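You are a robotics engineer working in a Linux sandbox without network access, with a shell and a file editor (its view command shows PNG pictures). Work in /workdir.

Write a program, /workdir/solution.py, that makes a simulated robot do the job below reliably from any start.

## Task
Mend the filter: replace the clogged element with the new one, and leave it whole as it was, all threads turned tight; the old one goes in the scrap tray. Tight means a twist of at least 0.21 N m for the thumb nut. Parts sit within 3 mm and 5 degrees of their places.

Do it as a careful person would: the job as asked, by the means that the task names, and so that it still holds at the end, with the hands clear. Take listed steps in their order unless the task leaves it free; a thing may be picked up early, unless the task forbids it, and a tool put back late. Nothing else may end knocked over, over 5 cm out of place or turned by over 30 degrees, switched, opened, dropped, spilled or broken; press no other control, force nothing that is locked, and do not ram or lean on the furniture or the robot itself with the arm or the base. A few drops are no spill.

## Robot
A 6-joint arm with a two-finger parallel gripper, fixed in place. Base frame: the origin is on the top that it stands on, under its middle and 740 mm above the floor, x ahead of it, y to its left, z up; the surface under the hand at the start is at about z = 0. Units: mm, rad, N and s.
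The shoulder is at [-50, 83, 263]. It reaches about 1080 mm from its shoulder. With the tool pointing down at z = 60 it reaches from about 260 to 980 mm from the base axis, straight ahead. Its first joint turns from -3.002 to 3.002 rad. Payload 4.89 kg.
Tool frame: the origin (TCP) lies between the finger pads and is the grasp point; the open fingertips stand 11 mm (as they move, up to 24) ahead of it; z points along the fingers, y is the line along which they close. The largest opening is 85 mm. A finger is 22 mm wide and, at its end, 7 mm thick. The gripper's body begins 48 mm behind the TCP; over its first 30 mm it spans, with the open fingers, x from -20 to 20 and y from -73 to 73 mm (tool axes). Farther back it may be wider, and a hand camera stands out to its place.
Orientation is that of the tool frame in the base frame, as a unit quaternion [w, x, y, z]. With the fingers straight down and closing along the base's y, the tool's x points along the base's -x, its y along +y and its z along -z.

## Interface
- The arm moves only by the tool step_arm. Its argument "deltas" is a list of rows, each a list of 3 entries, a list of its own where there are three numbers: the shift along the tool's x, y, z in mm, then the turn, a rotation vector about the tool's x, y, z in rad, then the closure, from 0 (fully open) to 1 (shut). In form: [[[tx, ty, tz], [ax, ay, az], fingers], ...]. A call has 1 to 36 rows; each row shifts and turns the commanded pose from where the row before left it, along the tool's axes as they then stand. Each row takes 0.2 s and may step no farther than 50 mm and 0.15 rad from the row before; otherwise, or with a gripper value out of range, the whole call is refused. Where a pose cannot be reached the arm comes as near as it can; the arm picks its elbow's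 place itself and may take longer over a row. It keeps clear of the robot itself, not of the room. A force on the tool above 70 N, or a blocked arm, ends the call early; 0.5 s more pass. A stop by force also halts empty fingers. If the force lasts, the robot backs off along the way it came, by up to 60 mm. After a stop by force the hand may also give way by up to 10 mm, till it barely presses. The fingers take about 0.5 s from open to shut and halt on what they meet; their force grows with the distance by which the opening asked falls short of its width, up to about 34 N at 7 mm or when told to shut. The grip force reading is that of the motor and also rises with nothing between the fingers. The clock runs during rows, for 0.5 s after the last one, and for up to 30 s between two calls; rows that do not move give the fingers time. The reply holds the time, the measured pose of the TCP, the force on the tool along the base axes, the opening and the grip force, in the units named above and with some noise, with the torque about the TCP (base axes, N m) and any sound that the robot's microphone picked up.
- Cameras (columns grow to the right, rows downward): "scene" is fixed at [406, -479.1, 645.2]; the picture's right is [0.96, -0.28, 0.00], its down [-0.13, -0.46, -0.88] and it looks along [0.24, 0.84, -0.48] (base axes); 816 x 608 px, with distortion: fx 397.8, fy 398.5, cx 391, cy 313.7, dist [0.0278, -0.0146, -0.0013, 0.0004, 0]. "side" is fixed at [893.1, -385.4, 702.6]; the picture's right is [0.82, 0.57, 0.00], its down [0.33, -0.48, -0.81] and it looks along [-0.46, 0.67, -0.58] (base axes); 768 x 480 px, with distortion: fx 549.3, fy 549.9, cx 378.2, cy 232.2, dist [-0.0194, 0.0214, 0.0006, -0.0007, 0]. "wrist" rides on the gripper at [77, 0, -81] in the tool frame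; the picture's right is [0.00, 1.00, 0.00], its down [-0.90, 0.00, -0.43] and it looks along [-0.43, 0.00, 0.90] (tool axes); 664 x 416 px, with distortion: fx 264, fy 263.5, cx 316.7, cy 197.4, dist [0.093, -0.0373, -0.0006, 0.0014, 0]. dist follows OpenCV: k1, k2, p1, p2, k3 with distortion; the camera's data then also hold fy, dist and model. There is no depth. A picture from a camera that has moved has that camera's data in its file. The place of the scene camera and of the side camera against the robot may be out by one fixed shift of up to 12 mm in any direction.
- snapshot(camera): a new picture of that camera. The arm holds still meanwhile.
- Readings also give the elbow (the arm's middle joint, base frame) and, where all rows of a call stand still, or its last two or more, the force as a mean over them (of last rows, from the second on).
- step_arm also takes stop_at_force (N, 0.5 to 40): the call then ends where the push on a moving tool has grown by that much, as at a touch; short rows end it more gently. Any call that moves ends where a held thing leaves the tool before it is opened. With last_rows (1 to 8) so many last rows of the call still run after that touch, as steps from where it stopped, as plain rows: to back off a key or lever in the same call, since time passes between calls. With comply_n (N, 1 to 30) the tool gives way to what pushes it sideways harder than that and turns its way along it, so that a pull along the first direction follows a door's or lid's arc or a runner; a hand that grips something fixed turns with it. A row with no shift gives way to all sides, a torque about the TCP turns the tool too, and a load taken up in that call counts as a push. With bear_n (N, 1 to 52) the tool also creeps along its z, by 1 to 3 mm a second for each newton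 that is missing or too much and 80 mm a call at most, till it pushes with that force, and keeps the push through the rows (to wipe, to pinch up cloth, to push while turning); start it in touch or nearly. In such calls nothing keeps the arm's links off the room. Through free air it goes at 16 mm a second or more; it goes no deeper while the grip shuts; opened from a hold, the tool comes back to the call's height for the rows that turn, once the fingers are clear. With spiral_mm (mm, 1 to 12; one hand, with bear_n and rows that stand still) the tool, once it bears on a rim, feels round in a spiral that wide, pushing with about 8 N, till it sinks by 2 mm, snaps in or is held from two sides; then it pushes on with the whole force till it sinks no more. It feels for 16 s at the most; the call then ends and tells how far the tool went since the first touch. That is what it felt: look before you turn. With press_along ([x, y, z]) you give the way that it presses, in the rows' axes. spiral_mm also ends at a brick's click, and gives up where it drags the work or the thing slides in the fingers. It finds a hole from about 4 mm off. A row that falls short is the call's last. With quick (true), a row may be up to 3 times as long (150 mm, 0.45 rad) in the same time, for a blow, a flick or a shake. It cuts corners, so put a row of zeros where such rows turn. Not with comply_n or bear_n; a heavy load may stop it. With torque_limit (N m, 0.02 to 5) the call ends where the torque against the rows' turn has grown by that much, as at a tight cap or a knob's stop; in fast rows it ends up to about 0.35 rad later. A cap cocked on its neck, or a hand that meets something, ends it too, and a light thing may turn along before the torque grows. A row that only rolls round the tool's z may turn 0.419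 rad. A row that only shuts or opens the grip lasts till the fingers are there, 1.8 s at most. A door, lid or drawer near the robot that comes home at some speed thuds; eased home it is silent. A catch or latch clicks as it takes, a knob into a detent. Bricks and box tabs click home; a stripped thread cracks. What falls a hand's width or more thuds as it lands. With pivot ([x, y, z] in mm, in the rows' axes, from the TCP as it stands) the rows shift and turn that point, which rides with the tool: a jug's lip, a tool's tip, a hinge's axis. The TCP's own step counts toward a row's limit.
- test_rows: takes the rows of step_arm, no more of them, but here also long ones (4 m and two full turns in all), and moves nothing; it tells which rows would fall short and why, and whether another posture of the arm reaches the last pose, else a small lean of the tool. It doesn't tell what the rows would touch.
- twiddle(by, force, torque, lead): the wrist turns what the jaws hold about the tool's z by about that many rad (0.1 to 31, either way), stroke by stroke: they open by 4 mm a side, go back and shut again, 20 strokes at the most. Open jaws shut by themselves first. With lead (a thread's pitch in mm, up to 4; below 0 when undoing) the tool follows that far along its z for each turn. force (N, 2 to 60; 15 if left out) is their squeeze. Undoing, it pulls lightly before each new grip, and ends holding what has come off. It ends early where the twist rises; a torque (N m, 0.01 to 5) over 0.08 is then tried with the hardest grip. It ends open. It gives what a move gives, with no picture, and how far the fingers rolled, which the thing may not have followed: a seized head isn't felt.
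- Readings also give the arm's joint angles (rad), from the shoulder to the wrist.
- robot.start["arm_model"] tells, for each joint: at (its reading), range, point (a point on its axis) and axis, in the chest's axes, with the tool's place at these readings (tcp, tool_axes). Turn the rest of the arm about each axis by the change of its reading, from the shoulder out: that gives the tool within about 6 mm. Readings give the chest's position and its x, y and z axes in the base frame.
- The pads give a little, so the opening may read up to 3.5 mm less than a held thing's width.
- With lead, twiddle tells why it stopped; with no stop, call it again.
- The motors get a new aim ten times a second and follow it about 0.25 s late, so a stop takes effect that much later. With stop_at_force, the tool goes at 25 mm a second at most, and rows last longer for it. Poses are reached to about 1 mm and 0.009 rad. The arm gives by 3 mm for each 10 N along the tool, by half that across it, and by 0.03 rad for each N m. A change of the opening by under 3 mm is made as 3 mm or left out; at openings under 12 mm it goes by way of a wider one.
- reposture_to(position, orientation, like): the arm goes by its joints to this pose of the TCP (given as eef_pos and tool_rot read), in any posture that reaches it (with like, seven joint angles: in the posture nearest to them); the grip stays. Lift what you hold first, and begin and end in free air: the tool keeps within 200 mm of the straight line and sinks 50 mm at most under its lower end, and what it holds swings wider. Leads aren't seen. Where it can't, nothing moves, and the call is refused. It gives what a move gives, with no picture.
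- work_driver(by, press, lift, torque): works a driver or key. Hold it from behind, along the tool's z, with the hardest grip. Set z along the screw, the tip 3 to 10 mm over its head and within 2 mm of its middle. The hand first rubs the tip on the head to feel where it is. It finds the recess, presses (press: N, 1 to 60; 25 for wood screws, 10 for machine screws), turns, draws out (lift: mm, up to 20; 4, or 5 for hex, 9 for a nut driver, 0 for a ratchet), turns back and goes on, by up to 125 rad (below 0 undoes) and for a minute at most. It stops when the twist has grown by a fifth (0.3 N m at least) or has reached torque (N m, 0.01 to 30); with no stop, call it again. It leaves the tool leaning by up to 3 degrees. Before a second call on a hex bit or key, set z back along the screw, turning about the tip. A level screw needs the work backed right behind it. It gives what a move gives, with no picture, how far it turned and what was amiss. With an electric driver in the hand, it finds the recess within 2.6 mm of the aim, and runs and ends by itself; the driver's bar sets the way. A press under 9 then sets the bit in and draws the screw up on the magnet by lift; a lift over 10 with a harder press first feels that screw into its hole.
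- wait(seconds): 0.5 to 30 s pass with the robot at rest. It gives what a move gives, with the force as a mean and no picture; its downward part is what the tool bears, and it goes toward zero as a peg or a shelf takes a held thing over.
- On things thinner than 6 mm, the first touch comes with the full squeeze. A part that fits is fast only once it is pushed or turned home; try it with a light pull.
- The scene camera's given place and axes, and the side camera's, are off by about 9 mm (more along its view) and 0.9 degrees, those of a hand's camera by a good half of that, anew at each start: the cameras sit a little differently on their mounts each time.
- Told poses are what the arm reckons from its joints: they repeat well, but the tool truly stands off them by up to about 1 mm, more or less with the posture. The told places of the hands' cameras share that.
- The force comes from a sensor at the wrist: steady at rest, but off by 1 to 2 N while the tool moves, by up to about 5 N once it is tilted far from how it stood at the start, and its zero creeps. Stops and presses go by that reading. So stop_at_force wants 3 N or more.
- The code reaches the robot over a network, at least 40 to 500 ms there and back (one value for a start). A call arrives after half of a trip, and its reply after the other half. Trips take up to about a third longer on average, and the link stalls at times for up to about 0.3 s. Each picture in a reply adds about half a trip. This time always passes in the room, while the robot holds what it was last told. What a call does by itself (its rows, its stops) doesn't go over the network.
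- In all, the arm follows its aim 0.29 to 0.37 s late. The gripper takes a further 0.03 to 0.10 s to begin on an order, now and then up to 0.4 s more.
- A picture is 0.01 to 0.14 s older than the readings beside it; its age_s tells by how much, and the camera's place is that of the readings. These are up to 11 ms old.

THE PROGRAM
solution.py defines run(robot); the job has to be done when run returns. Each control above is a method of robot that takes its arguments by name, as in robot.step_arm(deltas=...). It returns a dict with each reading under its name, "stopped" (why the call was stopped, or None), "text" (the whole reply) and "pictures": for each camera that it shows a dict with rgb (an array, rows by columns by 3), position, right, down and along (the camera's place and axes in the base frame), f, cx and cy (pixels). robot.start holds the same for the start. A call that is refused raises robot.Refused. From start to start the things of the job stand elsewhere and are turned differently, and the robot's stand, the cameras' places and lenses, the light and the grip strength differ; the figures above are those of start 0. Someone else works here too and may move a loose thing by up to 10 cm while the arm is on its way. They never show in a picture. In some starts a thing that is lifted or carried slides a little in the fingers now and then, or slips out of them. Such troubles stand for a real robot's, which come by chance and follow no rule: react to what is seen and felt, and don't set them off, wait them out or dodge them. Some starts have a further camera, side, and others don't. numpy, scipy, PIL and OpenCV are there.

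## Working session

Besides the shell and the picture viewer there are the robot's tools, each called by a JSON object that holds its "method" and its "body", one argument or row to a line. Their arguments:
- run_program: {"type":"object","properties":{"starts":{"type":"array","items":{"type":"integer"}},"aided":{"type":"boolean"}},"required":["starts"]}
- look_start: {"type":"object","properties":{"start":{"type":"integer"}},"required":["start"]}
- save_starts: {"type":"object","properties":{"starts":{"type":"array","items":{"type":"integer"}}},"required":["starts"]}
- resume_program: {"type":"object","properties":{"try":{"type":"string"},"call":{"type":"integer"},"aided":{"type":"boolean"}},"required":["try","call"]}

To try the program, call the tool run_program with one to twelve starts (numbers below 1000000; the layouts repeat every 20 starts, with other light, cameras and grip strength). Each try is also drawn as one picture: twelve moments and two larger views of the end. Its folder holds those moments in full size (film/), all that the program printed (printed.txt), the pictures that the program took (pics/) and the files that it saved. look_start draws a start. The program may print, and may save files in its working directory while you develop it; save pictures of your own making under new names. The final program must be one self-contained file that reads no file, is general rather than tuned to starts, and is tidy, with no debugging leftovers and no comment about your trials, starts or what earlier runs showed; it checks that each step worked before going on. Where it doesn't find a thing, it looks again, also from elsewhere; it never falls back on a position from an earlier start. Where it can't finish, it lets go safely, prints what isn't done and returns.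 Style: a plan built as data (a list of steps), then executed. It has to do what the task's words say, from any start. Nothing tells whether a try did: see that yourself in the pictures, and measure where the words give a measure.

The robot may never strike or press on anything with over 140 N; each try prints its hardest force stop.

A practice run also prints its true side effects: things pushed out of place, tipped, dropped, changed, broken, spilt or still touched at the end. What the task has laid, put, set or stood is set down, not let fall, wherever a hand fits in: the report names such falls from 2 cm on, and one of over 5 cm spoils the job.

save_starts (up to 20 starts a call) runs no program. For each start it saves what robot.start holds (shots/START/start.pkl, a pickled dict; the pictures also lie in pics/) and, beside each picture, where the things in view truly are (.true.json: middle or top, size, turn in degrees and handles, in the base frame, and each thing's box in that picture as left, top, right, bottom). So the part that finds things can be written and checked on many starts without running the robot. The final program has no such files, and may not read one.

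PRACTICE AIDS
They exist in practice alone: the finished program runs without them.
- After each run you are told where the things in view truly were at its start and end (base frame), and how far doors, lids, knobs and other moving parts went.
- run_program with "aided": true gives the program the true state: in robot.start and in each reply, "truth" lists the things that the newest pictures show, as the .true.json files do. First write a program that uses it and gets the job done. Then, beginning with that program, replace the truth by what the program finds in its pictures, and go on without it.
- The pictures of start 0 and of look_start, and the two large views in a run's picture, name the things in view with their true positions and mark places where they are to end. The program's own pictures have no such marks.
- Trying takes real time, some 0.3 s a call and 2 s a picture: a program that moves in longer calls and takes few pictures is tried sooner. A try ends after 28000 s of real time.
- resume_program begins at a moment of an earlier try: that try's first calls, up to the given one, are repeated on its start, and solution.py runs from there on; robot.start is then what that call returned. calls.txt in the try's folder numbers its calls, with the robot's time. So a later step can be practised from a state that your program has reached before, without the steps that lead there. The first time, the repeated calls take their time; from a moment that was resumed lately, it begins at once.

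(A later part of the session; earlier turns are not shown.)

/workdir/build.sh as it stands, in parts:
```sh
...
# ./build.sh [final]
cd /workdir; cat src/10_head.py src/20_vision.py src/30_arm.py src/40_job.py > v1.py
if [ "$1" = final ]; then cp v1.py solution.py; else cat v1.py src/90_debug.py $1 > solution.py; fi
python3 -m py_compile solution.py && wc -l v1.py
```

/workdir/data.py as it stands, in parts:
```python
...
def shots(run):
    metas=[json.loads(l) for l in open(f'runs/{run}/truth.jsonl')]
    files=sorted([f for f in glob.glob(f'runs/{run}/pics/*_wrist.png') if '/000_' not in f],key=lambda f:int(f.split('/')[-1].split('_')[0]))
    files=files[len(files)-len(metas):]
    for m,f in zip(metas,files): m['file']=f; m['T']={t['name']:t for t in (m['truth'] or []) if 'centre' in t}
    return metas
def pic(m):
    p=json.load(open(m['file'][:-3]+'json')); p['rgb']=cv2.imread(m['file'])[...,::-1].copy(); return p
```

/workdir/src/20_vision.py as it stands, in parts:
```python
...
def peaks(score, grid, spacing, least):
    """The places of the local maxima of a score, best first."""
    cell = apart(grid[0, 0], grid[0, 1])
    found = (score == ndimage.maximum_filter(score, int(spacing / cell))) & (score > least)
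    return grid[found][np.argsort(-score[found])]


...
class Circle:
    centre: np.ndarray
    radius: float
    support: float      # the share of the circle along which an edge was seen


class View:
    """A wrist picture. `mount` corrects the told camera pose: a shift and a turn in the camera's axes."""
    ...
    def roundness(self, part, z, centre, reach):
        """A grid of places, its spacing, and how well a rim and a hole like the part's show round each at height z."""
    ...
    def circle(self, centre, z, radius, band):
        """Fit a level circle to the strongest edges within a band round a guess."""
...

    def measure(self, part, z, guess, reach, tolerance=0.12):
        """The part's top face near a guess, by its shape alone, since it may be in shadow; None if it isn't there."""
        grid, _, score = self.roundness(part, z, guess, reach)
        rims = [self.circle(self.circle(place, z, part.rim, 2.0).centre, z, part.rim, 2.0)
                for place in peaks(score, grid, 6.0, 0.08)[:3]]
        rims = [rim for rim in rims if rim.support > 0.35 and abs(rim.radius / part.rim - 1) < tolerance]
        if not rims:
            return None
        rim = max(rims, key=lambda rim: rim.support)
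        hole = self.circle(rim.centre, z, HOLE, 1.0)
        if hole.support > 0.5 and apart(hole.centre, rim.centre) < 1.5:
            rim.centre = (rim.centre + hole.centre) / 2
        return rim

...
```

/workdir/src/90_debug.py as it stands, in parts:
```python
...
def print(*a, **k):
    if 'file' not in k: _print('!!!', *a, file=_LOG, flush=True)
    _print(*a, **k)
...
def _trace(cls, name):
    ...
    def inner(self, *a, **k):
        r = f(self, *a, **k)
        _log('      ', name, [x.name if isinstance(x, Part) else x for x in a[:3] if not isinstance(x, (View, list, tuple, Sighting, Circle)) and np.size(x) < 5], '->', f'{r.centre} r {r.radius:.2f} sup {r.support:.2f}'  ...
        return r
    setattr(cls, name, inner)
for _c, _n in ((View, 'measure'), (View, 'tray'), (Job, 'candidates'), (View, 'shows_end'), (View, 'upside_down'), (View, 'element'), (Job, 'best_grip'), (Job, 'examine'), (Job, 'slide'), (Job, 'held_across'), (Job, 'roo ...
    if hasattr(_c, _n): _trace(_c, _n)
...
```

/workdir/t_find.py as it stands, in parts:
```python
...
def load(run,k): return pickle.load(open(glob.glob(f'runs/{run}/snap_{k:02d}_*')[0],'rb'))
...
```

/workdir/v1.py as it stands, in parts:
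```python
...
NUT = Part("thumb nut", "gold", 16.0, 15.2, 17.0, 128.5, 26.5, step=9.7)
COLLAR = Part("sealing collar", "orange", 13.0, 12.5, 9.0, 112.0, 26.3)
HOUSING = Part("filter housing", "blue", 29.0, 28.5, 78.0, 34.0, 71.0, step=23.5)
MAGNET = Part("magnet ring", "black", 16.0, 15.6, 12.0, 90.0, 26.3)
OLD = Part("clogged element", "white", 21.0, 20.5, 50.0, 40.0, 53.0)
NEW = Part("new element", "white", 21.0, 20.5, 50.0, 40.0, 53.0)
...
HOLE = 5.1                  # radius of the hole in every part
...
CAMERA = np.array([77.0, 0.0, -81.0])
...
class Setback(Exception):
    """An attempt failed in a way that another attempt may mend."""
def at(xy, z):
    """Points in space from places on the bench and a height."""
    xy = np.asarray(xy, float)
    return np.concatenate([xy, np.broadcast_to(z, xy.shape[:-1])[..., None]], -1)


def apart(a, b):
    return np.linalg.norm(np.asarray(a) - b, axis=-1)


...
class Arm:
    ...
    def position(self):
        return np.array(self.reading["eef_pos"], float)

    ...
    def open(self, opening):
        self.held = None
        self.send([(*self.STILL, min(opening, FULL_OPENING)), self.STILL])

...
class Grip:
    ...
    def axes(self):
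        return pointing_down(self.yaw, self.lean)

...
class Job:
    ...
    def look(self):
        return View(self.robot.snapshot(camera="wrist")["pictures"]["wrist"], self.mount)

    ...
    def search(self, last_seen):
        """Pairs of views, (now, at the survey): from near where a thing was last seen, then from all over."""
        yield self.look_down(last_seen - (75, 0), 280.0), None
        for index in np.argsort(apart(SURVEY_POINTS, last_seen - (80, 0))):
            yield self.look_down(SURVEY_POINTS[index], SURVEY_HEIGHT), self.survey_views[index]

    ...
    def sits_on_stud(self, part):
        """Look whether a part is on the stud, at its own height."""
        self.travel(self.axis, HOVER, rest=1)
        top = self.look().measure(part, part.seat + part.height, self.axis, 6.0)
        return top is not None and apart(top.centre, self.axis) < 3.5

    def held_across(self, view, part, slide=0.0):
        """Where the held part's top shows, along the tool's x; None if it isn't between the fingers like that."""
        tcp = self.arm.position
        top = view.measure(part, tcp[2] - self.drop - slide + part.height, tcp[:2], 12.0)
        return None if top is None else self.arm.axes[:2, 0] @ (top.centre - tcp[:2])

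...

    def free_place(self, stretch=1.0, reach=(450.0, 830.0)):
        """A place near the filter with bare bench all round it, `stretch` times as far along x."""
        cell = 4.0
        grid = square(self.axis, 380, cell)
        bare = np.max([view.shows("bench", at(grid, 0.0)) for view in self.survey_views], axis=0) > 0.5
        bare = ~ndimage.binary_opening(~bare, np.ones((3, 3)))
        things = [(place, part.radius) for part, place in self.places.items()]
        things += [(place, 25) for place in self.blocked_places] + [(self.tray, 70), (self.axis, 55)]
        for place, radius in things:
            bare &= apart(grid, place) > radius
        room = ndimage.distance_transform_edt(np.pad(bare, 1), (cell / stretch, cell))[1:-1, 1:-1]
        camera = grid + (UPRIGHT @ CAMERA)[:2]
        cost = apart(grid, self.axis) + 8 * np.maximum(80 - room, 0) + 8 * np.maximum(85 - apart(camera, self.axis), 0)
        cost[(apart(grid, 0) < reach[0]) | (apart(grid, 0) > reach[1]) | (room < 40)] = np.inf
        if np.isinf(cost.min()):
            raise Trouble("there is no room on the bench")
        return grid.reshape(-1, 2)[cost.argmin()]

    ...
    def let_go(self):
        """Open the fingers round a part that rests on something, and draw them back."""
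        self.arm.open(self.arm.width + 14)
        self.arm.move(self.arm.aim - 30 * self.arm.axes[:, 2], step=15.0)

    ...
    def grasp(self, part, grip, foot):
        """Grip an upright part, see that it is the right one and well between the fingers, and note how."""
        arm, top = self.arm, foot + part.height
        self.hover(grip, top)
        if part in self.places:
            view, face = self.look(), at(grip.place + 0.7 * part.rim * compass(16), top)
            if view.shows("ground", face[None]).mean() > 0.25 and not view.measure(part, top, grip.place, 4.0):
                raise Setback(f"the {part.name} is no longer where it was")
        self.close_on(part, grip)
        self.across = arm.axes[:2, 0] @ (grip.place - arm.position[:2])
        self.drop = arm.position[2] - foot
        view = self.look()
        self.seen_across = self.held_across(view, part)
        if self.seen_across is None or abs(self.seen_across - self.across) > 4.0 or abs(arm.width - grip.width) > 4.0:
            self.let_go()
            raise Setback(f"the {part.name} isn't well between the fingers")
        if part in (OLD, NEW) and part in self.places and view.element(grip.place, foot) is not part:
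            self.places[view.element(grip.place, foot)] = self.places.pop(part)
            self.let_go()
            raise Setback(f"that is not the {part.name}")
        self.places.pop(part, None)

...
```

View /workdir/view/b.png

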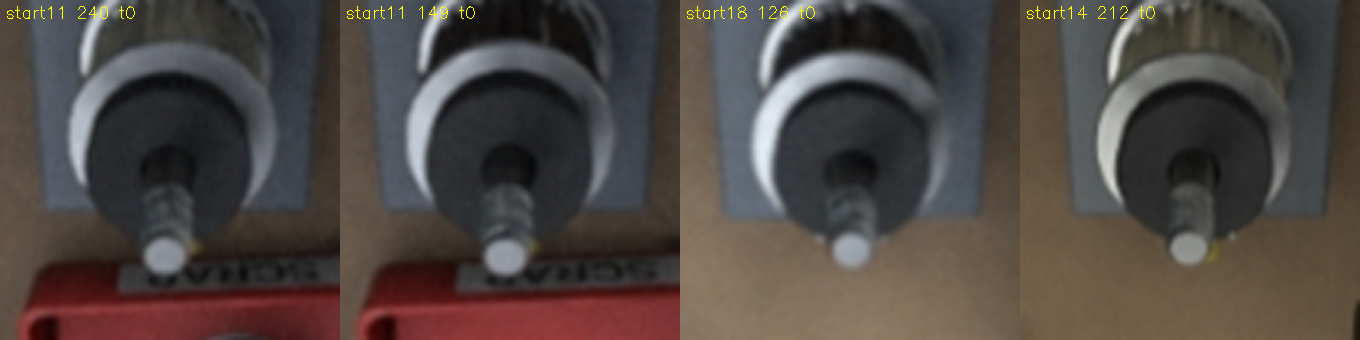

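View /workdir/view/a.png

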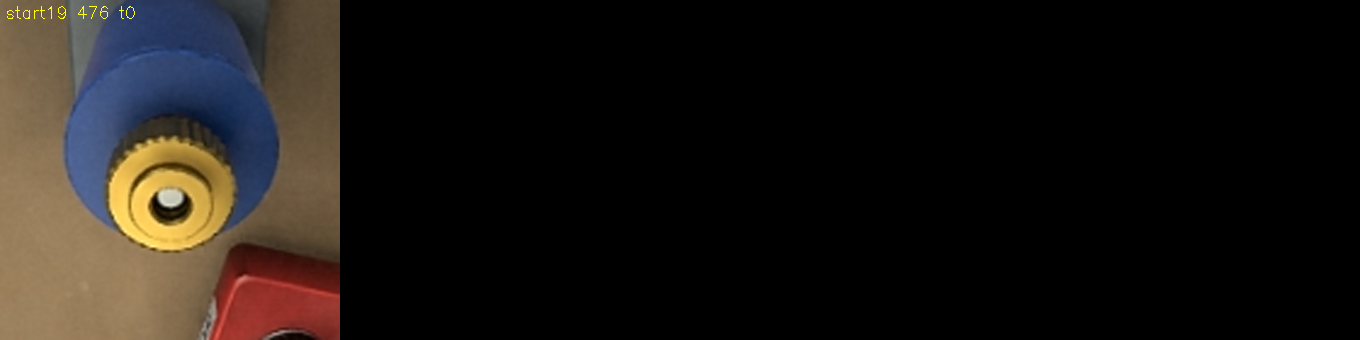

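```bash
cd /workdir && python3 - <<'E'
import re
p='src/20_vision.py'; s=open(p).read()
s=s.replace('''    support: float      # the share of the circle along which an edge was seen
''','''    support: float      # the share of the circle along which an edge was seen
    quality: float = 0.0
''')
a=s.index('    def measure(self'); b=s.index('        hole = self.circle(rim.centre, z, HOLE, 1.0)')
s=s[:a]+'''    def measure(self, part, z, guess, reach, tolerance=0.12, least=0.09):
        """The part's top face near a guess, by its shape alone, since it may be in shadow; None if it isn't there."""
        grid, _, score = self.roundness(part, z, guess, reach)
        rims = []
        for place in peaks(score, grid, 6.0, least)[:3]:
            rim = self.circle(self.circle(place, z, part.rim, 2.0).centre, z, part.rim, 2.0)
            rim.quality = rim.support * score.flat[apart(grid, place).argmin()]
            if rim.quality > least and rim.support > 0.35 and abs(rim.radius / part.rim - 1) < tolerance:
                rims.append(rim)
        if not rims:
            return None
        rim = max(rims, key=lambda rim: rim.quality)
'''+s[b:]
open(p,'w').write(s)
p='src/40_job.py'; s=open(p).read()
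s=s.replace("apart(top.centre, self.axis) < 3.5","apart(top.centre, self.axis) < 4.5")
a=s.index('    def held_across('); b=s.index('    def free_place(')
s=s[:a]+'''    def along_tool(self, place):
        """How far a place lies from the TCP along the tool's x."""
        return self.arm.axes[:2, 0] @ (place - self.arm.position[:2])

    def held_top(self, view, part, slide=0.0):
        """The held part's top face; None if it isn't between the fingers, slid down by about so much."""
        tcp = self.arm.position
        return view.measure(part, tcp[2] - self.drop - slide + part.height, tcp[:2], 12.0, least=0.05)

    def slide(self, part):
        """How far the held part has slid down in the fingers, or None. To the camera it seems to come nearer."""
        view = self.look()
        tops = [(top, slide) for slide in (0.0, 8.0, 16.0) for top in [self.held_top(view, part, slide)] if top]
        if not tops:
            return None
        top, slide = max(tops, key=lambda pair: pair[0].quality)
        depth = self.drop + slide - part.height - CAMERA[2]
        return slide + (self.along_tool(top.centre) - self.seen_across) * depth / CAMERA[0]

'''+s[b:]
old=s[s.index("        self.across = arm.axes[:2, 0] @ (grip.place"):s.index("            self.let_go()\n            raise Setback(f\"the {part.name} isn't well")]
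s=s.replace(old,'''        self.across, self.drop = self.along_tool(grip.place), arm.position[2] - foot
        view = self.look()
        seen = self.held_top(view, part)
        self.seen_across = self.along_tool(seen.centre) if seen else np.inf
        if abs(self.seen_across - self.across) > 4.0 or abs(arm.width - grip.width) > 4.0:
''')
open(p,'w').write(s)
p='src/90_debug.py'; s=open(p).read()
s=s.replace("(Job, 'held_across'), ","").replace("sup {r.support:.2f}'","sup {r.support:.2f} q {r.quality:.2f}'")
open(p,'w').write(s)
E
./build.sh; cat > t_slide.py <<'E'
import pickle,numpy as np,glob,os
from v1 import *
from data import *
from multiprocessing import Pool
R=pickle.load(open('marg.pkl','rb')); PARTS={p.name:p for p in [NUT,COLLAR,HOUSING,MAGNET,OLD,NEW]}
def do(run):
    ms=shots(run); M={m['n']:m for m in ms}; mount=np.array(ms[-1]['mount']); out=[]
    for d in R:
        if d['run']!=run or d['ctx']!='slide': continue
        m=M[d['n']]; v=View(pic(m),mount); part=PARTS[d['part']]; t=m['T'][part.name]; zt=t['foot_top_z'][1]; c=np.array(t['centre'][:2],float)
        tcp=np.array(m['eef']); z0=tcp[2]-part.grip+part.height
        res=[]
        for g in (0,8,16):
            top=v.measure(part,z0-g,tcp[:2],12.,least=0.05)
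            if top:
                P=v.position+(at(top.centre,z0-g)-v.position)*(zt-v.position[2])/(z0-g-v.position[2])
                res.append((top.quality,g,*(P[:2]-c)))
        out.append((run,d['n'],part.name,z0-zt,res))
    return out
with Pool(2) as P: O=sum(P.map(do,sorted({d['run'] for d in R})),[])
np.set_printoptions(precision=2,suppress=True,linewidth=200)
eb=[];ef=[]
for o in O:
    if not o[4]: print('none',o); continue
    b=max(o[4]); f=o[4][0]; eb.append(np.hypot(*b[2:])); ef.append(np.hypot(*f[2:]))
    if max(eb[-1],ef[-1])>2.5: print(o[:3],round(o[3],1),np.array(o[4]).tolist().__repr__()[:0],np.array(o[4]).ravel())
print(len(eb),np.percentile(eb,[50,90,99,100]),np.percentile(ef,[50,90,99,100]))
E
time python3 t_slide.py
```

```text
1099 v1.py
('015_start12', 227, 'filter housing') -0.7  [ 0.3   0.   -2.69  0.65  0.08  8.    0.25  0.34]
('015_start15', 77, 'thumb nut') -1.1  [  0.17   0.    -2.57  -0.08   0.09   8.    -2.34   0.     0.07  16.   -11.65  -0.19]
('015_start15', 153, 'clogged element') -1.0  [ 0.4   0.   -2.69 -0.49  0.27  8.   -2.7  -0.49]
('015_start6', 241, 'filter housing') -0.1  [ 0.28  0.   -2.72 -0.3   0.07  8.   -0.3  -0.74]
('018_start0', 534, 'sealing collar') 39.8  [ 0.13  8.   40.43  0.53  0.05 16.    2.35  0.23]
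('018_start19', 461, 'sealing collar') 40.1  [ 0.15  8.   40.01  0.66  0.09 16.   32.26  1.21]
('018_start6', 495, 'sealing collar') 40.7  [ 0.15  8.   40.13  1.57  0.09 16.   31.42  1.19]
('020_start120', 118, 'filter housing') -0.6  [ 0.25  0.   -2.32  1.09  0.06  8.    0.86  1.12]
none ('020_start128', 284, 'filter housing', np.float64(65.5), [])
('020_start138', 245, 'filter housing') -0.5  [ 0.29  0.   -2.57  0.11  0.06  8.   -3.28  0.  ]
('021_start132', 116, 'filter housing') -0.6  [ 0.25  0.   -2.68  0.42  0.07  8.   -4.55 -0.11]
423 [ 0.96  1.79  2.74 40.43] [ 0.96  1.79  2.74 40.43]
real	0m27.850s
user	0m50.035s
sys	0m1.414s
```

```bash
cd /workdir; cat lg.sh
```

```text
#!/bin/sh
grep -v 'travel.move\|travel.travel\|\.settle \|\.open 2\|regrip_nut.roll\|let_go.move' runs/$1/log.txt | sed 's/stopped in row/STOP/; s/the force on the tool changed by as much as was asked.*/force/; s/; the commanded pose is now the measured one//; s/stop_at_force/saf/; s/array//g; s/np.float64//g; s/T \[[^,]*, [^,]*, \([^]]*\)\]/Tz \1/' | cut -c1-${2:-200}
```

{"method": "run_program", "body": {
  "starts": [133,152,200,201,202,203,204,205,206,207,208,209],
  "aided": true
}}

```text
start 133: the program ran to its end; ended at 618 s after 369 calls; force stops 0; side effects: none; picture: runs/022_start133/film.png
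truly, at the start (base frame, mm): new element middle [783.0, 172.0, 25.0], turned -99.0 degrees; filter housing middle [550.0, 190.0, 73.0], turned 0.0 degrees; sealing collar middle [550.0, 190.0, 116.0], turned 0.0 degrees; thumb nut middle [550.0, 190.0, 129.0], turned 0.0 degrees; scrap tray top [800.0, 300.0, 4.0], turned 180.0 degrees
truly, at the end (base frame, mm): new element middle [550.0, 190.0, 65.0], turned -99.0 degrees; filter housing middle [550.0, 189.0, 73.0], turned 0.0 degrees; sealing collar middle [550.0, 190.0, 116.0], turned 0.0 degrees; thumb nut middle [550.0, 190.0, 129.0], turned 134.0 degrees; clogged element middle [799.0, 302.0, 29.0], turned 0.0 degrees; scrap tray top [800.0, 300.0, 4.0], turned -180.0 degrees; scrap tray middle [800.0, 300.0, 15.0], turned 0.0 degrees; torch middle [930.0, 15.0, 22.0], turned -13.0 degrees; leaflet middle [436.0, 381.0, 133.0], turned -6.0 degrees
The nut took a twist of 0.29 N m.
The filter is whole again with the new element, and the old one is in the scrap tray.

start 152: the program ran to its end; ended at 582 s after 349 calls; force stops 0; side effects: none; picture: runs/022_start152/film.png
truly, at the start (base frame, mm): new element middle [484.0, 415.0, 25.0], turned 149.0 degrees; filter housing middle [500.0, 240.0, 73.0], turned 0.0 degrees; sealing collar middle [500.0, 240.0, 116.0], turned 0.0 degrees; thumb nut middle [500.0, 240.0, 129.0], turned 0.0 degrees; scrap tray top [750.0, 350.0, 4.0], turned 180.0 degrees; leaflet middle [508.0, 568.0, 133.0], turned 1.0 degrees
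truly, at the end (base frame, mm): new element middle [500.0, 240.0, 65.0], turned 70.0 degrees; filter housing middle [500.0, 240.0, 73.0], turned 0.0 degrees; sealing collar middle [500.0, 240.0, 116.0], turned 0.0 degrees; thumb nut middle [500.0, 240.0, 129.0], turned -180.0 degrees; clogged element middle [751.0, 351.0, 29.0], turned 0.0 degrees; scrap tray top [750.0, 350.0, 4.0], turned 180.0 degrees; scrap tray middle [750.0, 350.0, 15.0], turned 0.0 degrees; leaflet middle [508.0, 568.0, 133.0], turned 1.0 degrees; torch middle [880.0, 65.0, 22.0], turned -13.0 degrees
The nut took a twist of 0.29 N m.
The filter is whole again with the new element, and the old one is in the scrap tray.

start 200: the program ran to its end; ended at 589 s after 358 calls; force stops 0; side effects: none; picture: runs/022_start200/film.png
truly, at the start (base frame, mm): new element middle [617.0, 298.0, 25.0], turned -60.0 degrees; filter housing middle [500.0, 190.0, 73.0], turned 0.0 degrees; sealing collar middle [500.0, 190.0, 116.0], turned 0.0 degrees; thumb nut middle [500.0, 190.0, 129.0], turned 0.0 degrees; scrap tray top [600.0, 83.0, 4.0], turned 42.0 degrees
truly, at the end (base frame, mm): new element middle [499.0, 190.0, 65.0], turned -60.0 degrees; filter housing middle [500.0, 190.0, 73.0], turned 0.0 degrees; sealing collar middle [500.0, 190.0, 116.0], turned 0.0 degrees; thumb nut middle [500.0, 190.0, 129.0], turned -177.0 degrees; clogged element middle [600.0, 84.0, 29.0], turned 0.0 degrees; scrap tray top [600.0, 83.0, 4.0], turned 42.0 degrees; scrap tray middle [600.0, 83.0, 15.0], turned -138.0 degrees; torch middle [880.0, 15.0, 22.0], turned -13.0 degrees; leaflet middle [509.0, 455.0, 133.0], turned -3.0 degrees
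The nut took a twist of 0.31 N m.
The filter is whole again with the new element, and the old one is in the scrap tray.

start 201: the program ran to its end; ended at 647 s after 374 calls; force stops 0; side effects: none; picture: runs/022_start201/film.png
truly, at the start (base frame, mm): new element middle [600.0, 37.0, 25.0], turned -11.0 degrees; filter housing middle [500.0, 140.0, 73.0], turned 0.0 degrees; sealing collar middle [500.0, 140.0, 116.0], turned 0.0 degrees; thumb nut middle [500.0, 140.0, 129.0], turned 0.0 degrees; scrap tray top [724.0, 180.0, 4.0], turned 7.0 degrees; scrap tray middle [724.0, 180.0, 15.0], turned -173.0 degrees; leaflet middle [569.0, 410.0, 133.0], turned -15.0 degrees
truly, at the end (base frame, mm): new element middle [501.0, 140.0, 65.0], turned -11.0 degrees; filter housing middle [500.0, 140.0, 73.0], turned 0.0 degrees; sealing collar middle [501.0, 140.0, 116.0], turned 45.0 degrees; thumb nut middle [500.0, 140.0, 129.0], turned 146.0 degrees; clogged element middle [725.0, 182.0, 29.0], turned 0.0 degrees; scrap tray top [724.0, 180.0, 4.0], turned 7.0 degrees; scrap tray middle [724.0, 180.0, 15.0], turned -173.0 degrees; leaflet middle [569.0, 410.0, 133.0], turned -15.0 degrees; torch middle [880.0, -35.0, 22.0], turned -13.0 degrees
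Setback: the thumb nut slipped out of the fingers; trying again.
The nut took a twist of 0.31 N m.
The filter is whole again with the new element, and the old one is in the scrap tray.

start 202: the program ran to its end; ended at 598 s after 364 calls; force stops 0; side effects: none; picture: runs/022_start202/film.png
truly, at the start (base frame, mm): new element middle [723.0, 134.0, 25.0], turned -2.0 degrees; filter housing middle [500.0, 140.0, 73.0], turned 0.0 degrees; sealing collar middle [500.0, 140.0, 116.0], turned 0.0 degrees; thumb nut middle [500.0, 140.0, 129.0], turned 0.0 degrees; scrap tray top [663.0, 33.0, 4.0], turned 176.0 degrees; leaflet middle [460.0, 410.0, 133.0], turned -16.0 degrees; scrap tray middle [663.0, 33.0, 15.0], turned -4.0 degrees
truly, at the end (base frame, mm): new element middle [500.0, 140.0, 65.0], turned -2.0 degrees; filter housing middle [500.0, 140.0, 73.0], turned 0.0 degrees; sealing collar middle [500.0, 140.0, 116.0], turned 0.0 degrees; thumb nut middle [500.0, 140.0, 129.0], turned 139.0 degrees; clogged element middle [663.0, 33.0, 29.0], turned 0.0 degrees; scrap tray top [663.0, 33.0, 4.0], turned 176.0 degrees; scrap tray middle [663.0, 33.0, 15.0], turned -4.0 degrees; torch middle [880.0, -35.0, 22.0], turned -13.0 degrees
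The nut took a twist of 0.32 N m.
The filter is whole again with the new element, and the old one is in the scrap tray.

start 203: the program ran to its end; ended at 589 s after 360 calls; force stops 0; side effects: none; picture: runs/022_start203/film.png
truly, at the start (base frame, mm): new element middle [598.0, 45.0, 25.0], turned -87.0 degrees; filter housing middle [500.0, 140.0, 73.0], turned 0.0 degrees; sealing collar middle [500.0, 140.0, 116.0], turned 0.0 degrees; thumb nut middle [500.0, 140.0, 129.0], turned 0.0 degrees; scrap tray top [674.0, 183.0, 4.0], turned -40.0 degrees
truly, at the end (base frame, mm): new element middle [500.0, 140.0, 65.0], turned -87.0 degrees; filter housing middle [500.0, 140.0, 73.0], turned 0.0 degrees; sealing collar middle [500.0, 140.0, 116.0], turned 0.0 degrees; thumb nut middle [500.0, 140.0, 129.0], turned 140.0 degrees; clogged element middle [674.0, 184.0, 29.0], turned 0.0 degrees; scrap tray top [674.0, 183.0, 4.0], turned -40.0 degrees; scrap tray middle [674.0, 183.0, 15.0], turned 140.0 degrees; leaflet middle [556.0, 428.0, 133.0], turned 6.0 degrees; torch middle [880.0, -35.0, 22.0], turned -13.0 degrees
The nut took a twist of 0.28 N m.
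The filter is whole again with the new element, and the old one is in the scrap tray.

start 204: the program ran to its end; ended at 586 s after 361 calls; force stops 0; side effects: none; picture: runs/022_start204/film.png
truly, at the start (base frame, mm): new element middle [437.0, 81.0, 25.0], turned 100.0 degrees; filter housing middle [400.0, 190.0, 73.0], turned 0.0 degrees; sealing collar middle [400.0, 190.0, 116.0], turned 0.0 degrees; thumb nut middle [400.0, 190.0, 129.0], turned 0.0 degrees; scrap tray top [650.0, 300.0, 4.0], turned 180.0 degrees
truly, at the end (base frame, mm): new element middle [400.0, 190.0, 65.0], turned 100.0 degrees; filter housing middle [401.0, 190.0, 73.0], turned 0.0 degrees; sealing collar middle [400.0, 190.0, 116.0], turned 0.0 degrees; thumb nut middle [400.0, 190.0, 129.0], turned 126.0 degrees; clogged element middle [649.0, 303.0, 29.0], turned 0.0 degrees; scrap tray top [650.0, 300.0, 4.0], turned 180.0 degrees; scrap tray middle [650.0, 300.0, 15.0], turned 0.0 degrees; leaflet middle [383.0, 502.0, 133.0], turned -2.0 degrees; torch middle [780.0, 15.0, 22.0], turned -13.0 degrees
The nut took a twist of 0.33 N m.
The filter is whole again with the new element, and the old one is in the scrap tray.

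start 205: the program ran to its end; ended at 575 s after 362 calls; force stops 0; side effects: none; picture: runs/022_start205/film.png
truly, at the start (base frame, mm): new element middle [749.0, 74.0, 25.0], turned 84.0 degrees; filter housing middle [550.0, 140.0, 73.0], turned 0.0 degrees; sealing collar middle [550.0, 140.0, 116.0], turned 0.0 degrees; thumb nut middle [550.0, 140.0, 129.0], turned 0.0 degrees; scrap tray top [800.0, 250.0, 4.0], turned 180.0 degrees
truly, at the end (base frame, mm): new element middle [551.0, 140.0, 65.0], turned 83.0 degrees; filter housing middle [550.0, 139.0, 73.0], turned 0.0 degrees; sealing collar middle [550.0, 140.0, 116.0], turned 0.0 degrees; thumb nut middle [550.0, 140.0, 129.0], turned -170.0 degrees; clogged element middle [800.0, 251.0, 29.0], turned 0.0 degrees; scrap tray top [800.0, 250.0, 4.0], turned 180.0 degrees; scrap tray middle [800.0, 250.0, 15.0], turned 0.0 degrees; leaflet middle [485.0, 407.0, 133.0], turned 16.0 degrees; torch middle [930.0, -35.0, 22.0], turned -13.0 degrees
The nut took a twist of 0.30 N m.
The filter is whole again with the new element, and the old one is in the scrap tray.

start 206: the program ran to its end; ended at 635 s after 381 calls; force stops 0; side effects: none; picture: runs/022_start206/film.png
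truly, at the start (base frame, mm): new element middle [486.0, 161.0, 25.0], turned -88.0 degrees; filter housing middle [400.0, 90.0, 73.0], turned 0.0 degrees; sealing collar middle [400.0, 90.0, 116.0], turned 0.0 degrees; thumb nut middle [400.0, 90.0, 129.0], turned 0.0 degrees; scrap tray top [650.0, 200.0, 4.0], turned 180.0 degrees; leaflet middle [344.0, 407.0, 133.0], turned -7.0 degrees
truly, at the end (base frame, mm): new element middle [400.0, 90.0, 65.0], turned -88.0 degrees; filter housing middle [399.0, 90.0, 73.0], turned 0.0 degrees; sealing collar middle [401.0, 90.0, 116.0], turned -11.0 degrees; thumb nut middle [400.0, 90.0, 129.0], turned -157.0 degrees; clogged element middle [650.0, 198.0, 29.0], turned 0.0 degrees; scrap tray top [650.0, 200.0, 4.0], turned 180.0 degrees; scrap tray middle [650.0, 200.0, 15.0], turned 0.0 degrees; torch middle [780.0, -85.0, 22.0], turned -13.0 degrees; leaflet middle [344.0, 407.0, 133.0], turned -7.0 degrees
Setback: the filter housing didn't come down where it should; trying again.
Setback: the thumb nut slipped out of the fingers; trying again.
The nut took a twist of 0.33 N m.
The filter is whole again with the new element, and the old one is in the scrap tray.

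start 207: the program ran to its end; ended at 642 s after 376 calls; force stops 0; side effects: none; picture: runs/022_start207/film.png
truly, at the start (base frame, mm): new element middle [693.0, 278.0, 25.0], turned 68.0 degrees; filter housing middle [550.0, 240.0, 73.0], turned 0.0 degrees; sealing collar middle [550.0, 240.0, 116.0], turned 0.0 degrees; thumb nut middle [550.0, 240.0, 129.0], turned 0.0 degrees; scrap tray top [800.0, 350.0, 4.0], turned 180.0 degrees; leaflet middle [424.0, 460.0, 133.0], turned -11.0 degrees
truly, at the end (base frame, mm): new element middle [550.0, 240.0, 65.0], turned 68.0 degrees; filter housing middle [551.0, 240.0, 73.0], turned 0.0 degrees; sealing collar middle [551.0, 240.0, 116.0], turned 8.0 degrees; thumb nut middle [550.0, 240.0, 129.0], turned 180.0 degrees; clogged element middle [799.0, 350.0, 29.0], turned 0.0 degrees; scrap tray top [800.0, 350.0, 4.0], turned 180.0 degrees; scrap tray middle [800.0, 350.0, 15.0], turned 0.0 degrees; torch middle [930.0, 65.0, 22.0], turned -13.0 degrees; leaflet middle [424.0, 460.0, 133.0], turned -11.0 degrees
Setback: the sealing collar slipped out of the fingers; trying again.
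The nut took a twist of 0.29 N m.
The filter is whole again with the new element, and the old one is in the scrap tray.

start 208: the program ran to its end; ended at 705 s after 373 calls; force stops 0; side effects: none; picture: runs/022_start208/film.png
truly, at the start (base frame, mm): new element middle [705.0, 34.0, 25.0], turned -52.0 degrees; filter housing middle [550.0, 90.0, 73.0], turned 0.0 degrees; sealing collar middle [550.0, 90.0, 116.0], turned 0.0 degrees; thumb nut middle [550.0, 90.0, 129.0], turned 0.0 degrees; scrap tray top [770.0, 156.0, 4.0], turned 30.0 degrees
truly, at the end (base frame, mm): new element middle [550.0, 91.0, 65.0], turned -52.0 degrees; filter housing middle [550.0, 91.0, 73.0], turned 0.0 degrees; sealing collar middle [550.0, 91.0, 116.0], turned -9.0 degrees; thumb nut middle [550.0, 90.0, 129.0], turned -162.0 degrees; clogged element middle [770.0, 156.0, 29.0], turned 0.0 degrees; scrap tray top [770.0, 156.0, 4.0], turned 30.0 degrees; scrap tray middle [770.0, 156.0, 15.0], turned -150.0 degrees; leaflet middle [577.0, 384.0, 133.0], turned -4.0 degrees; torch middle [930.0, -85.0, 22.0], turned -13.0 degrees
Setback: the sealing collar slipped out of the fingers; trying again.
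The nut took a twist of 0.31 N m.
The filter is whole again with the new element, and the old one is in the scrap tray.

start 209: the program ran to its end; ended at 613 s after 371 calls; force stops 0; side effects: none; picture: runs/022_start209/film.png
truly, at the start (base frame, mm): new element middle [821.0, 176.0, 25.0], turned -21.0 degrees; filter housing middle [500.0, 240.0, 73.0], turned 0.0 degrees; sealing collar middle [500.0, 240.0, 116.0], turned 0.0 degrees; thumb nut middle [500.0, 240.0, 129.0], turned 0.0 degrees; scrap tray top [616.0, 149.0, 4.0], turned 119.0 degrees; leaflet middle [461.0, 440.0, 133.0], turned 16.0 degrees; scrap tray middle [616.0, 149.0, 15.0], turned -61.0 degrees
truly, at the end (base frame, mm): new element middle [500.0, 241.0, 65.0], turned -21.0 degrees; filter housing middle [500.0, 241.0, 73.0], turned 4.0 degrees; sealing collar middle [500.0, 240.0, 116.0], turned 0.0 degrees; thumb nut middle [500.0, 240.0, 129.0], turned 126.0 degrees; clogged element middle [616.0, 150.0, 29.0], turned -8.0 degrees; scrap tray top [616.0, 149.0, 4.0], turned 119.0 degrees; scrap tray middle [616.0, 149.0, 15.0], turned -61.0 degrees; leaflet middle [461.0, 440.0, 133.0], turned 16.0 degrees; torch middle [880.0, 65.0, 22.0], turned -13.0 degrees
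Setback: the clogged element slipped out of the fingers; trying again.
The nut took a twist of 0.30 N m.
The filter is whole again with the new element, and the old one is in the scrap tray.
```

```bash
cd /workdir; ./lg.sh 022_start206 220 | grep -n -B22 -A32 "didn't come down"
```

```text
123-       slide ['sealing collar'] -> 0.5966728528787012
124-102 t 188.4 park.set_down.lower.feel 12 {'saf': 5.0} p [460.8, -31.7, 33.2] F [-0.3, -0.1, 0.4] Tz 0.0 w 26.0 j6 -0.415 
125-103 t 190.7 park.set_down.lower.feel 20 {'saf': 4.0} p [460.6, -31.5, 26.3] F [0.5, 0.0, 0.7] Tz 0.0 w 26.0 j6 -0.415 STOP 8: force
126-107 t 194.9 SNAP park.look 
127-       measure ['sealing collar', 9.0, ([460.79, -30.9 ])] -> [459.42 -31.41] r 12.48 sup 1.00 q 0.69
128-===== park ['filter housing'] axis [400.79  89.1 ] mount [ 0.76 -0.81 -6.27] [-0.11  0.54  0.19]
129-110 t 198.3 SNAP park.take.sits_on_stud.look 
130-       measure ['filter housing', 112.0, ([400.79,  89.1 ])] -> [400.14  89.17] r 28.58 sup 0.96 q 0.50
131-       sits_on_stud ['filter housing'] -> True
132-112 t 202.0 park.take.grasp.close_on.feel 8 {'saf': 5.0} p [400.9, 88.5, 105.4] F [-0.3, 0.2, 0.8] Tz 0.0 w 80.0 j6 -0.133 
133-113 t 204.3 park.take.grasp.close_on.grasp 7  p [400.8, 88.6, 105.3] F [-0.28, 0.14, 1.17] Tz -0.01 w 58.0 j6 -0.133 
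134-114 t 204.3 SNAP park.take.grasp.look ('HELD', ([-0.8,  0.4, -0.3]), 'tilt', 0)
135-       measure ['filter housing', (112.0), ([400.8,  88.6])] -> [399.72  88.73] r 28.55 sup 0.67 q 0.18
136-115 t 209.7 park.take.feel 22 {'saf': 12.0} p [401.0, 89.0, 212.8] F [-0.6, 0.2, -1.3] Tz -0.02 w 58.0 j6 -0.133 
137-       free_place [] -> [536.79  25.1 ]
138-119 t 214.7 SNAP park.set_down.slide.look ('HELD', ([-1.1,  0.3, -0.2]), 'tilt', 0)
139-       measure ['filter housing', (142.89999999999998), ([536.1,  24.7])] -> [534.95  24.76] r 28.63 sup 0.71 q 0.26
140-       measure ['filter housing', (134.89999999999998), ([536.1,  24.7])] -> [541.29  24.69] r 29.07 sup 0.39 q 0.06
141-       measure ['filter housing', (126.89999999999999), ([536.1,  24.7])] -> None
142-       slide ['filter housing'] -> 0.06363272349550463
143-120 t 218.5 park.set_down.lower.feel 12 {'saf': 5.0} p [536.3, 24.6, 80.0] F [0.6, 0.8, 1.1] Tz 0.01 w 58.0 j6 -0.23 STOP 12: force
144-121 t 219.9 park.set_down.move 3  p [536.1, 24.4, 109.6] F [-0.3, 0.3, -1.5] Tz -0.02 w 58.0 j6 -0.23 
145:!!! Setback: the filter housing didn't come down where it should; trying again.
146-122 t 221.0 park.take.move 2  p [535.9, 24.3, 129.7] F [-0.1, 0.2, -1.4] Tz -0.03 w 58.0 j6 -0.23 
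147-       free_place [] -> [ 436.79 -122.9 ]
148-126 t 226.8 SNAP park.set_down.slide.look ('HELD', ([-0.7,  0.8, -8.5]), 'tilt', 0)
149-       measure ['filter housing', (143.2), ([ 435.7, -122.8])] -> [ 425.5  -122.92] r 27.74 sup 0.46 q 0.09
150-       measure ['filter housing', (135.2), ([ 435.7, -122.8])] -> [ 433.9  -123.15] r 28.42 sup 0.86 q 0.36
151-       measure ['filter housing', (127.2), ([ 435.7, -122.8])] -> [ 440.57 -123.38] r 30.35 sup 0.67 q 0.13
152-       slide ['filter housing'] -> 8.766626647484236
153-127 t 229.9 park.set_down.lower.feel 10 {'saf': 5.0} p [435.9, -122.8, 86.9] F [0.2, 0.5, -0.6] Tz 0.0 w 58.0 j6 -0.66 
154-128 t 232.4 park.set_down.lower.feel 20 {'saf': 4.0} p [436.1, -123.0, 79.8] F [-0.5, 0.4, 1.0] Tz 0.02 w 58.0 j6 -0.66 STOP 9: force
155-132 t 236.2 SNAP park.look 
156-       measure ['filter housing', 78.0, ([ 436.79, -122.9 ])] -> [ 435.09 -123.2 ] r 28.75 sup 0.93 q 0.62
157-===== park ['magnet ring'] axis [400.79  89.1 ] mount [ 0.76 -0.81 -6.27] [-0.11  0.54  0.19]
158-135 t 240.3 SNAP park.take.sits_on_stud.look 
159-       measure ['magnet ring', 102.0, ([400.79,  89.1 ])] -> [400.11  89.21] r 15.80 sup 0.76 q 0.25
160-       sits_on_stud ['magnet ring'] -> True
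161-137 t 243.8 park.take.grasp.close_on.feel 4 {'saf': 5.0} p [400.1, 88.8, 116.1] F [0.0, -0.5, 0.9] Tz 0.01 w 54.5 j6 -0.133 
162-138 t 246.1 park.take.grasp.close_on.grasp 7  p [400.0, 88.8, 116.2] F [0.02, -0.14, 0.92] Tz 0.01 w 32.0 j6 -0.133 
163-139 t 246.1 SNAP park.take.grasp.look ('HELD', ([0. , 1.2, 0.1]), 'tilt', 0)
164-       measure ['magnet ring', (102.0), ([400. ,  88.8])] -> [400.1   88.29] r 15.73 sup 0.77 q 0.16
165-140 t 249.2 park.take.feel 11 {'saf': 12.0} p [400.5, 88.9, 167.8] F [-0.6, 0.5, -0.2] Tz -0.02 w 32.0 j6 -0.133 
166-       free_place [] -> [540.79 -78.9 ]
167-144 t 254.4 SNAP park.set_down.slide.look ('HELD', ([-0.5,  0.6, -0.2]), 'tilt', 0)
168-       measure ['magnet ring', (77.3), ([539.5, -79.6])] -> [538.85 -79.67] r 15.67 sup 0.88 q 0.26
169-       measure ['magnet ring', (69.3), ([539.5, -79.6])] -> [545.1  -79.76] r 16.91 sup 0.89 q 0.18
170-       measure ['magnet ring', (61.3), ([539.5, -79.6])] -> [542.48 -79.63] r 15.86 sup 0.51 q 0.10
171-       slide ['magnet ring'] -> 0.9316042018611825
172-145 t 257.8 park.set_down.lower.feel 12 {'saf': 5.0} p [539.6, -79.5, 33.9] F [-0.4, -0.3, 0.5] Tz 0.01 w 32.0 j6 -0.442 
173-146 t 260.3 park.set_down.lower.feel 20 {'saf': 4.0} p [539.6, -79.6, 26.3] F [-0.3, 0.2, 1.2] Tz 0.01 w 32.0 j6 -0.442 STOP 10: force
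174-150 t 264.5 SNAP park.look 
175-       measure ['magnet ring', 12.0, ([540.79, -78.9 ])] -> [539.32 -79.67] r 16.01 sup 0.81 q 0.42
176-===== scrap ['clogged element'] axis [400.79  89.1 ] mount [ 0.76 -0.81 -6.27] [-0.11  0.54  0.19]
177-153 t 268.5 SNAP scrap.locate_tray.search.look_down.look 
```

```bash
cd /workdir && cat > t_q.py <<'E'
import re,sys,glob,collections,numpy as np
Q=collections.defaultdict(list)
for f in sorted(glob.glob(f'runs/{sys.argv[1]}_*/log.txt')):
    who=''
    for l in open(f):
        if 'SNAP' in l: who=l.split('SNAP ')[1].split()[0]; n=l.split()[0]
        m=re.match(r"\s+measure \['([a-z ]+)'.*-> (.*)",l)
        if m:
            q=re.search(r'q ([\d.]+)',m[2]); ctx='.'.join(who.split('.')[-3:-1]) if 'look_down' in who else who.split('.')[-2] if '.' in who else who
            Q[ctx,m[1]].append((float(q[1]) if q else -1,f.split('/')[1],n))
for k,v in sorted(Q.items()):
    byshot=collections.defaultdict(lambda:-1)
    for q,r,n in v: byshot[r,n]=max(byshot[r,n],q)
    s=sorted((q,r[9:],n) for (r,n),q in byshot.items())
    print(k,len(s),s[:4])
E
python3 t_q.py 022
```

```text
('examine.look_down', 'filter housing') 12 [(0.62, '201', '239'), (0.64, '203', '230'), (0.65, '202', '231'), (0.66, '205', '225')]
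('examine.look_down', 'magnet ring') 12 [(0.41, '203', '204'), (0.42, '205', '197'), (0.47, '201', '214'), (0.47, '202', '203')]
('examine.look_down', 'new element') 12 [(0.51, '203', '176'), (0.53, '201', '188'), (0.54, '205', '172'), (0.55, '202', '176')]
('examine.look_down', 'sealing collar') 14 [(0.57, '202', '255'), (0.57, '203', '254'), (0.59, '201', '266'), (0.6, '205', '252')]
('examine.look_down', 'thumb nut') 13 [(0.44, '201', '290'), (0.46, '203', '281'), (0.5, '202', '283'), (0.53, '200', '276')]
('gauge', 'thumb nut') 12 [(0.51, '203', '28'), (0.52, '201', '29'), (0.55, '200', '29'), (0.55, '202', '29')]
('gauge.look_down', 'thumb nut') 84 [(0.47, '201', '15'), (0.49, '203', '14'), (0.51, '201', '17'), (0.51, '203', '16')]
('grasp', 'clogged element') 13 [(0.1, '209', '170'), (0.11, '152', '152'), (0.12, '133', '156'), (0.12, '201', '170')]
('grasp', 'filter housing') 24 [(0.17, '152', '112'), (0.17, '200', '113'), (0.17, '201', '130'), (0.17, '202', '119')]
('grasp', 'magnet ring') 24 [(0.14, '201', '148'), (0.15, '133', '135'), (0.15, '152', '131'), (0.16, '206', '139')]
('grasp', 'new element') 12 [(0.23, '206', '185'), (0.25, '209', '194'), (0.26, '133', '181'), (0.26, '201', '195')]
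('grasp', 'sealing collar') 26 [(0.1, '206', '265'), (0.13, '201', '113'), (0.15, '206', '97'), (0.18, '152', '95')]
('grasp', 'thumb nut') 13 [(0.15, '200', '282'), (0.16, '202', '289'), (0.17, '152', '278'), (0.17, '203', '287')]
('park', 'filter housing') 12 [(0.53, '201', '141'), (0.57, '203', '130'), (0.6, '200', '124'), (0.62, '202', '130')]
('park', 'magnet ring') 12 [(0.38, '201', '159'), (0.38, '202', '148'), (0.42, '206', '150'), (0.43, '203', '148')]
('park', 'sealing collar') 12 [(0.59, '201', '123'), (0.59, '203', '111'), (0.6, '205', '107'), (0.62, '200', '106')]
('park', 'thumb nut') 12 [(0.38, '201', '106'), (0.47, '203', '93'), (0.48, '205', '89'), (0.49, '202', '94')]
('sits_on_stud', 'clogged element') 13 [(0.35, '205', '149'), (0.36, '201', '165'), (0.37, '203', '154'), (0.38, '200', '148')]
('sits_on_stud', 'filter housing') 24 [(0.35, '202', '115'), (0.36, '205', '246'), (0.37, '201', '126'), (0.38, '202', '249')]
('sits_on_stud', 'magnet ring') 24 [(0.19, '152', '126'), (0.2, '152', '216'), (0.2, '202', '133'), (0.2, '202', '225')]
('sits_on_stud', 'new element') 12 [(0.34, '201', '208'), (0.34, '202', '197'), (0.35, '200', '191'), (0.35, '203', '198')]
('sits_on_stud', 'sealing collar') 26 [(-1, '207', '263'), (-1, '208', '263'), (0.41, '201', '284'), (0.42, '203', '275')]
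('sits_on_stud', 'thumb nut') 2 [(-1, '206', '297'), (0.28, '201', '85')]
('slide', 'clogged element') 12 [(0.2, '206', '165'), (0.22, '152', '157'), (0.24, '201', '175'), (0.25, '133', '161')]
('slide', 'filter housing') 25 [(0.15, '209', '248'), (0.22, '201', '135'), (0.23, '201', '252'), (0.24, '200', '118')]
('slide', 'magnet ring') 24 [(0.21, '152', '136'), (0.21, '201', '153'), (0.21, '201', '225'), (0.22, '133', '140')]
('slide', 'new element') 12 [(0.19, '201', '200'), (0.24, '152', '184'), (0.24, '206', '193'), (0.26, '133', '189')]
('slide', 'sealing collar') 24 [(0.19, '201', '276'), (0.19, '206', '101'), (0.21, '152', '99'), (0.22, '206', '270')]
('slide', 'thumb nut') 24 [(0.11, '201', '301'), (0.12, '202', '297'), (0.13, '200', '83'), (0.14, '203', '293')]
```

```bash
cd /workdir && python3 - <<'E'
import glob,re
rows=[]
for f in sorted(glob.glob('runs/02[0-2]_*/log.txt')):
    tz=[float(re.search(r'T \[[^,]*, [^,]*, ([^\]]*)\]',l)[1]) for l in open(f) if re.match(r'\d+ t [\d.]+ tighten 2',l)]
    if tz: rows.append((len(tz),f.split('/')[1],tz))
rows.sort(reverse=True)
for r in rows[:8]+rows[-3:]: print(r)
print(len(rows))
E
head -c 600 runs/022_start200/calls.txt; ls runs/022_start200 | head
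```

```text
(14, '022_start205', [0.09, 0.13, 0.18, 0.16, 0.17, 0.33, 0.31, 0.2, 0.18, 0.07, 0.25, 0.31, 0.29, 0.35])
(14, '021_start137', [0.1, 0.13, 0.16, 0.18, 0.21, 0.22, 0.22, 0.32, 0.21, 0.14, 0.21, 0.27, 0.34, 0.44])
(13, '022_start201', [0.1, 0.1, 0.19, 0.2, 0.27, 0.27, 0.24, 0.09, 0.1, 0.23, 0.34, 0.33, 0.33])
(13, '021_start130', [0.19, 0.1, 0.16, 0.24, 0.34, 0.24, 0.2, 0.16, 0.09, 0.19, 0.28, 0.33, 0.38])
(13, '020_start121', [0.08, 0.03, 0.11, 0.12, 0.22, 0.23, 0.21, 0.17, 0.23, 0.27, 0.28, 0.32, 0.36])
(12, '022_start133', [0.13, 0.18, 0.24, 0.29, 0.27, 0.23, 0.23, 0.21, 0.14, 0.25, 0.34, 0.42])
(12, '021_start145', [0.11, 0.14, 0.11, 0.19, 0.22, 0.23, 0.26, 0.18, 0.24, 0.28, 0.33, 0.44])
(12, '020_start122', [0.08, 0.07, 0.14, 0.16, 0.16, 0.16, 0.15, 0.22, 0.28, 0.29, 0.31, 0.44])
(6, '022_start207', [0.08, 0.17, 0.16, 0.28, 0.34, 0.37])
(6, '022_start206', [0.11, 0.21, 0.16, 0.34, 0.36, 0.47])
(5, '022_start152', [0.19, 0.18, 0.29, 0.33, 0.38])
33
1 1.0 s step_arm
2 3.3 s step_arm
3 3.3 s snapshot
4 5.8 s step_arm
5 5.8 s snapshot
6 8.2 s step_arm
7 8.3 s snapshot
8 11.2 s step_arm
9 11.2 s snapshot
10 13.7 s step_arm
11 13.7 s snapshot
12 16.2 s step_arm
13 16.2 s snapshot
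14 23.2 s step_arm
15 23.2 s snapshot
16 25.1 s step_arm
17 25.1 s snapshot
18 28.0 s step_arm
19 28.0 s snapshot
20 31.0 s step_arm
21 31.0 s snapshot
22 37.4 s step_arm
23 37.4 s snapshot
24 40.4 s step_arm
25 40.4 s snapshot
26 45.2 s step_arm
27 45.3 s snapshot
28 46.9 s step_arm
29 47.0 s snapshot
30 48.3 s step_arm
31 49.8 s step_arm
32 51.4 s step_arm
33 53.7 calls.txt
film
film.png
log.txt
pics
printed.txt
solution.py
truth.jsonl
```

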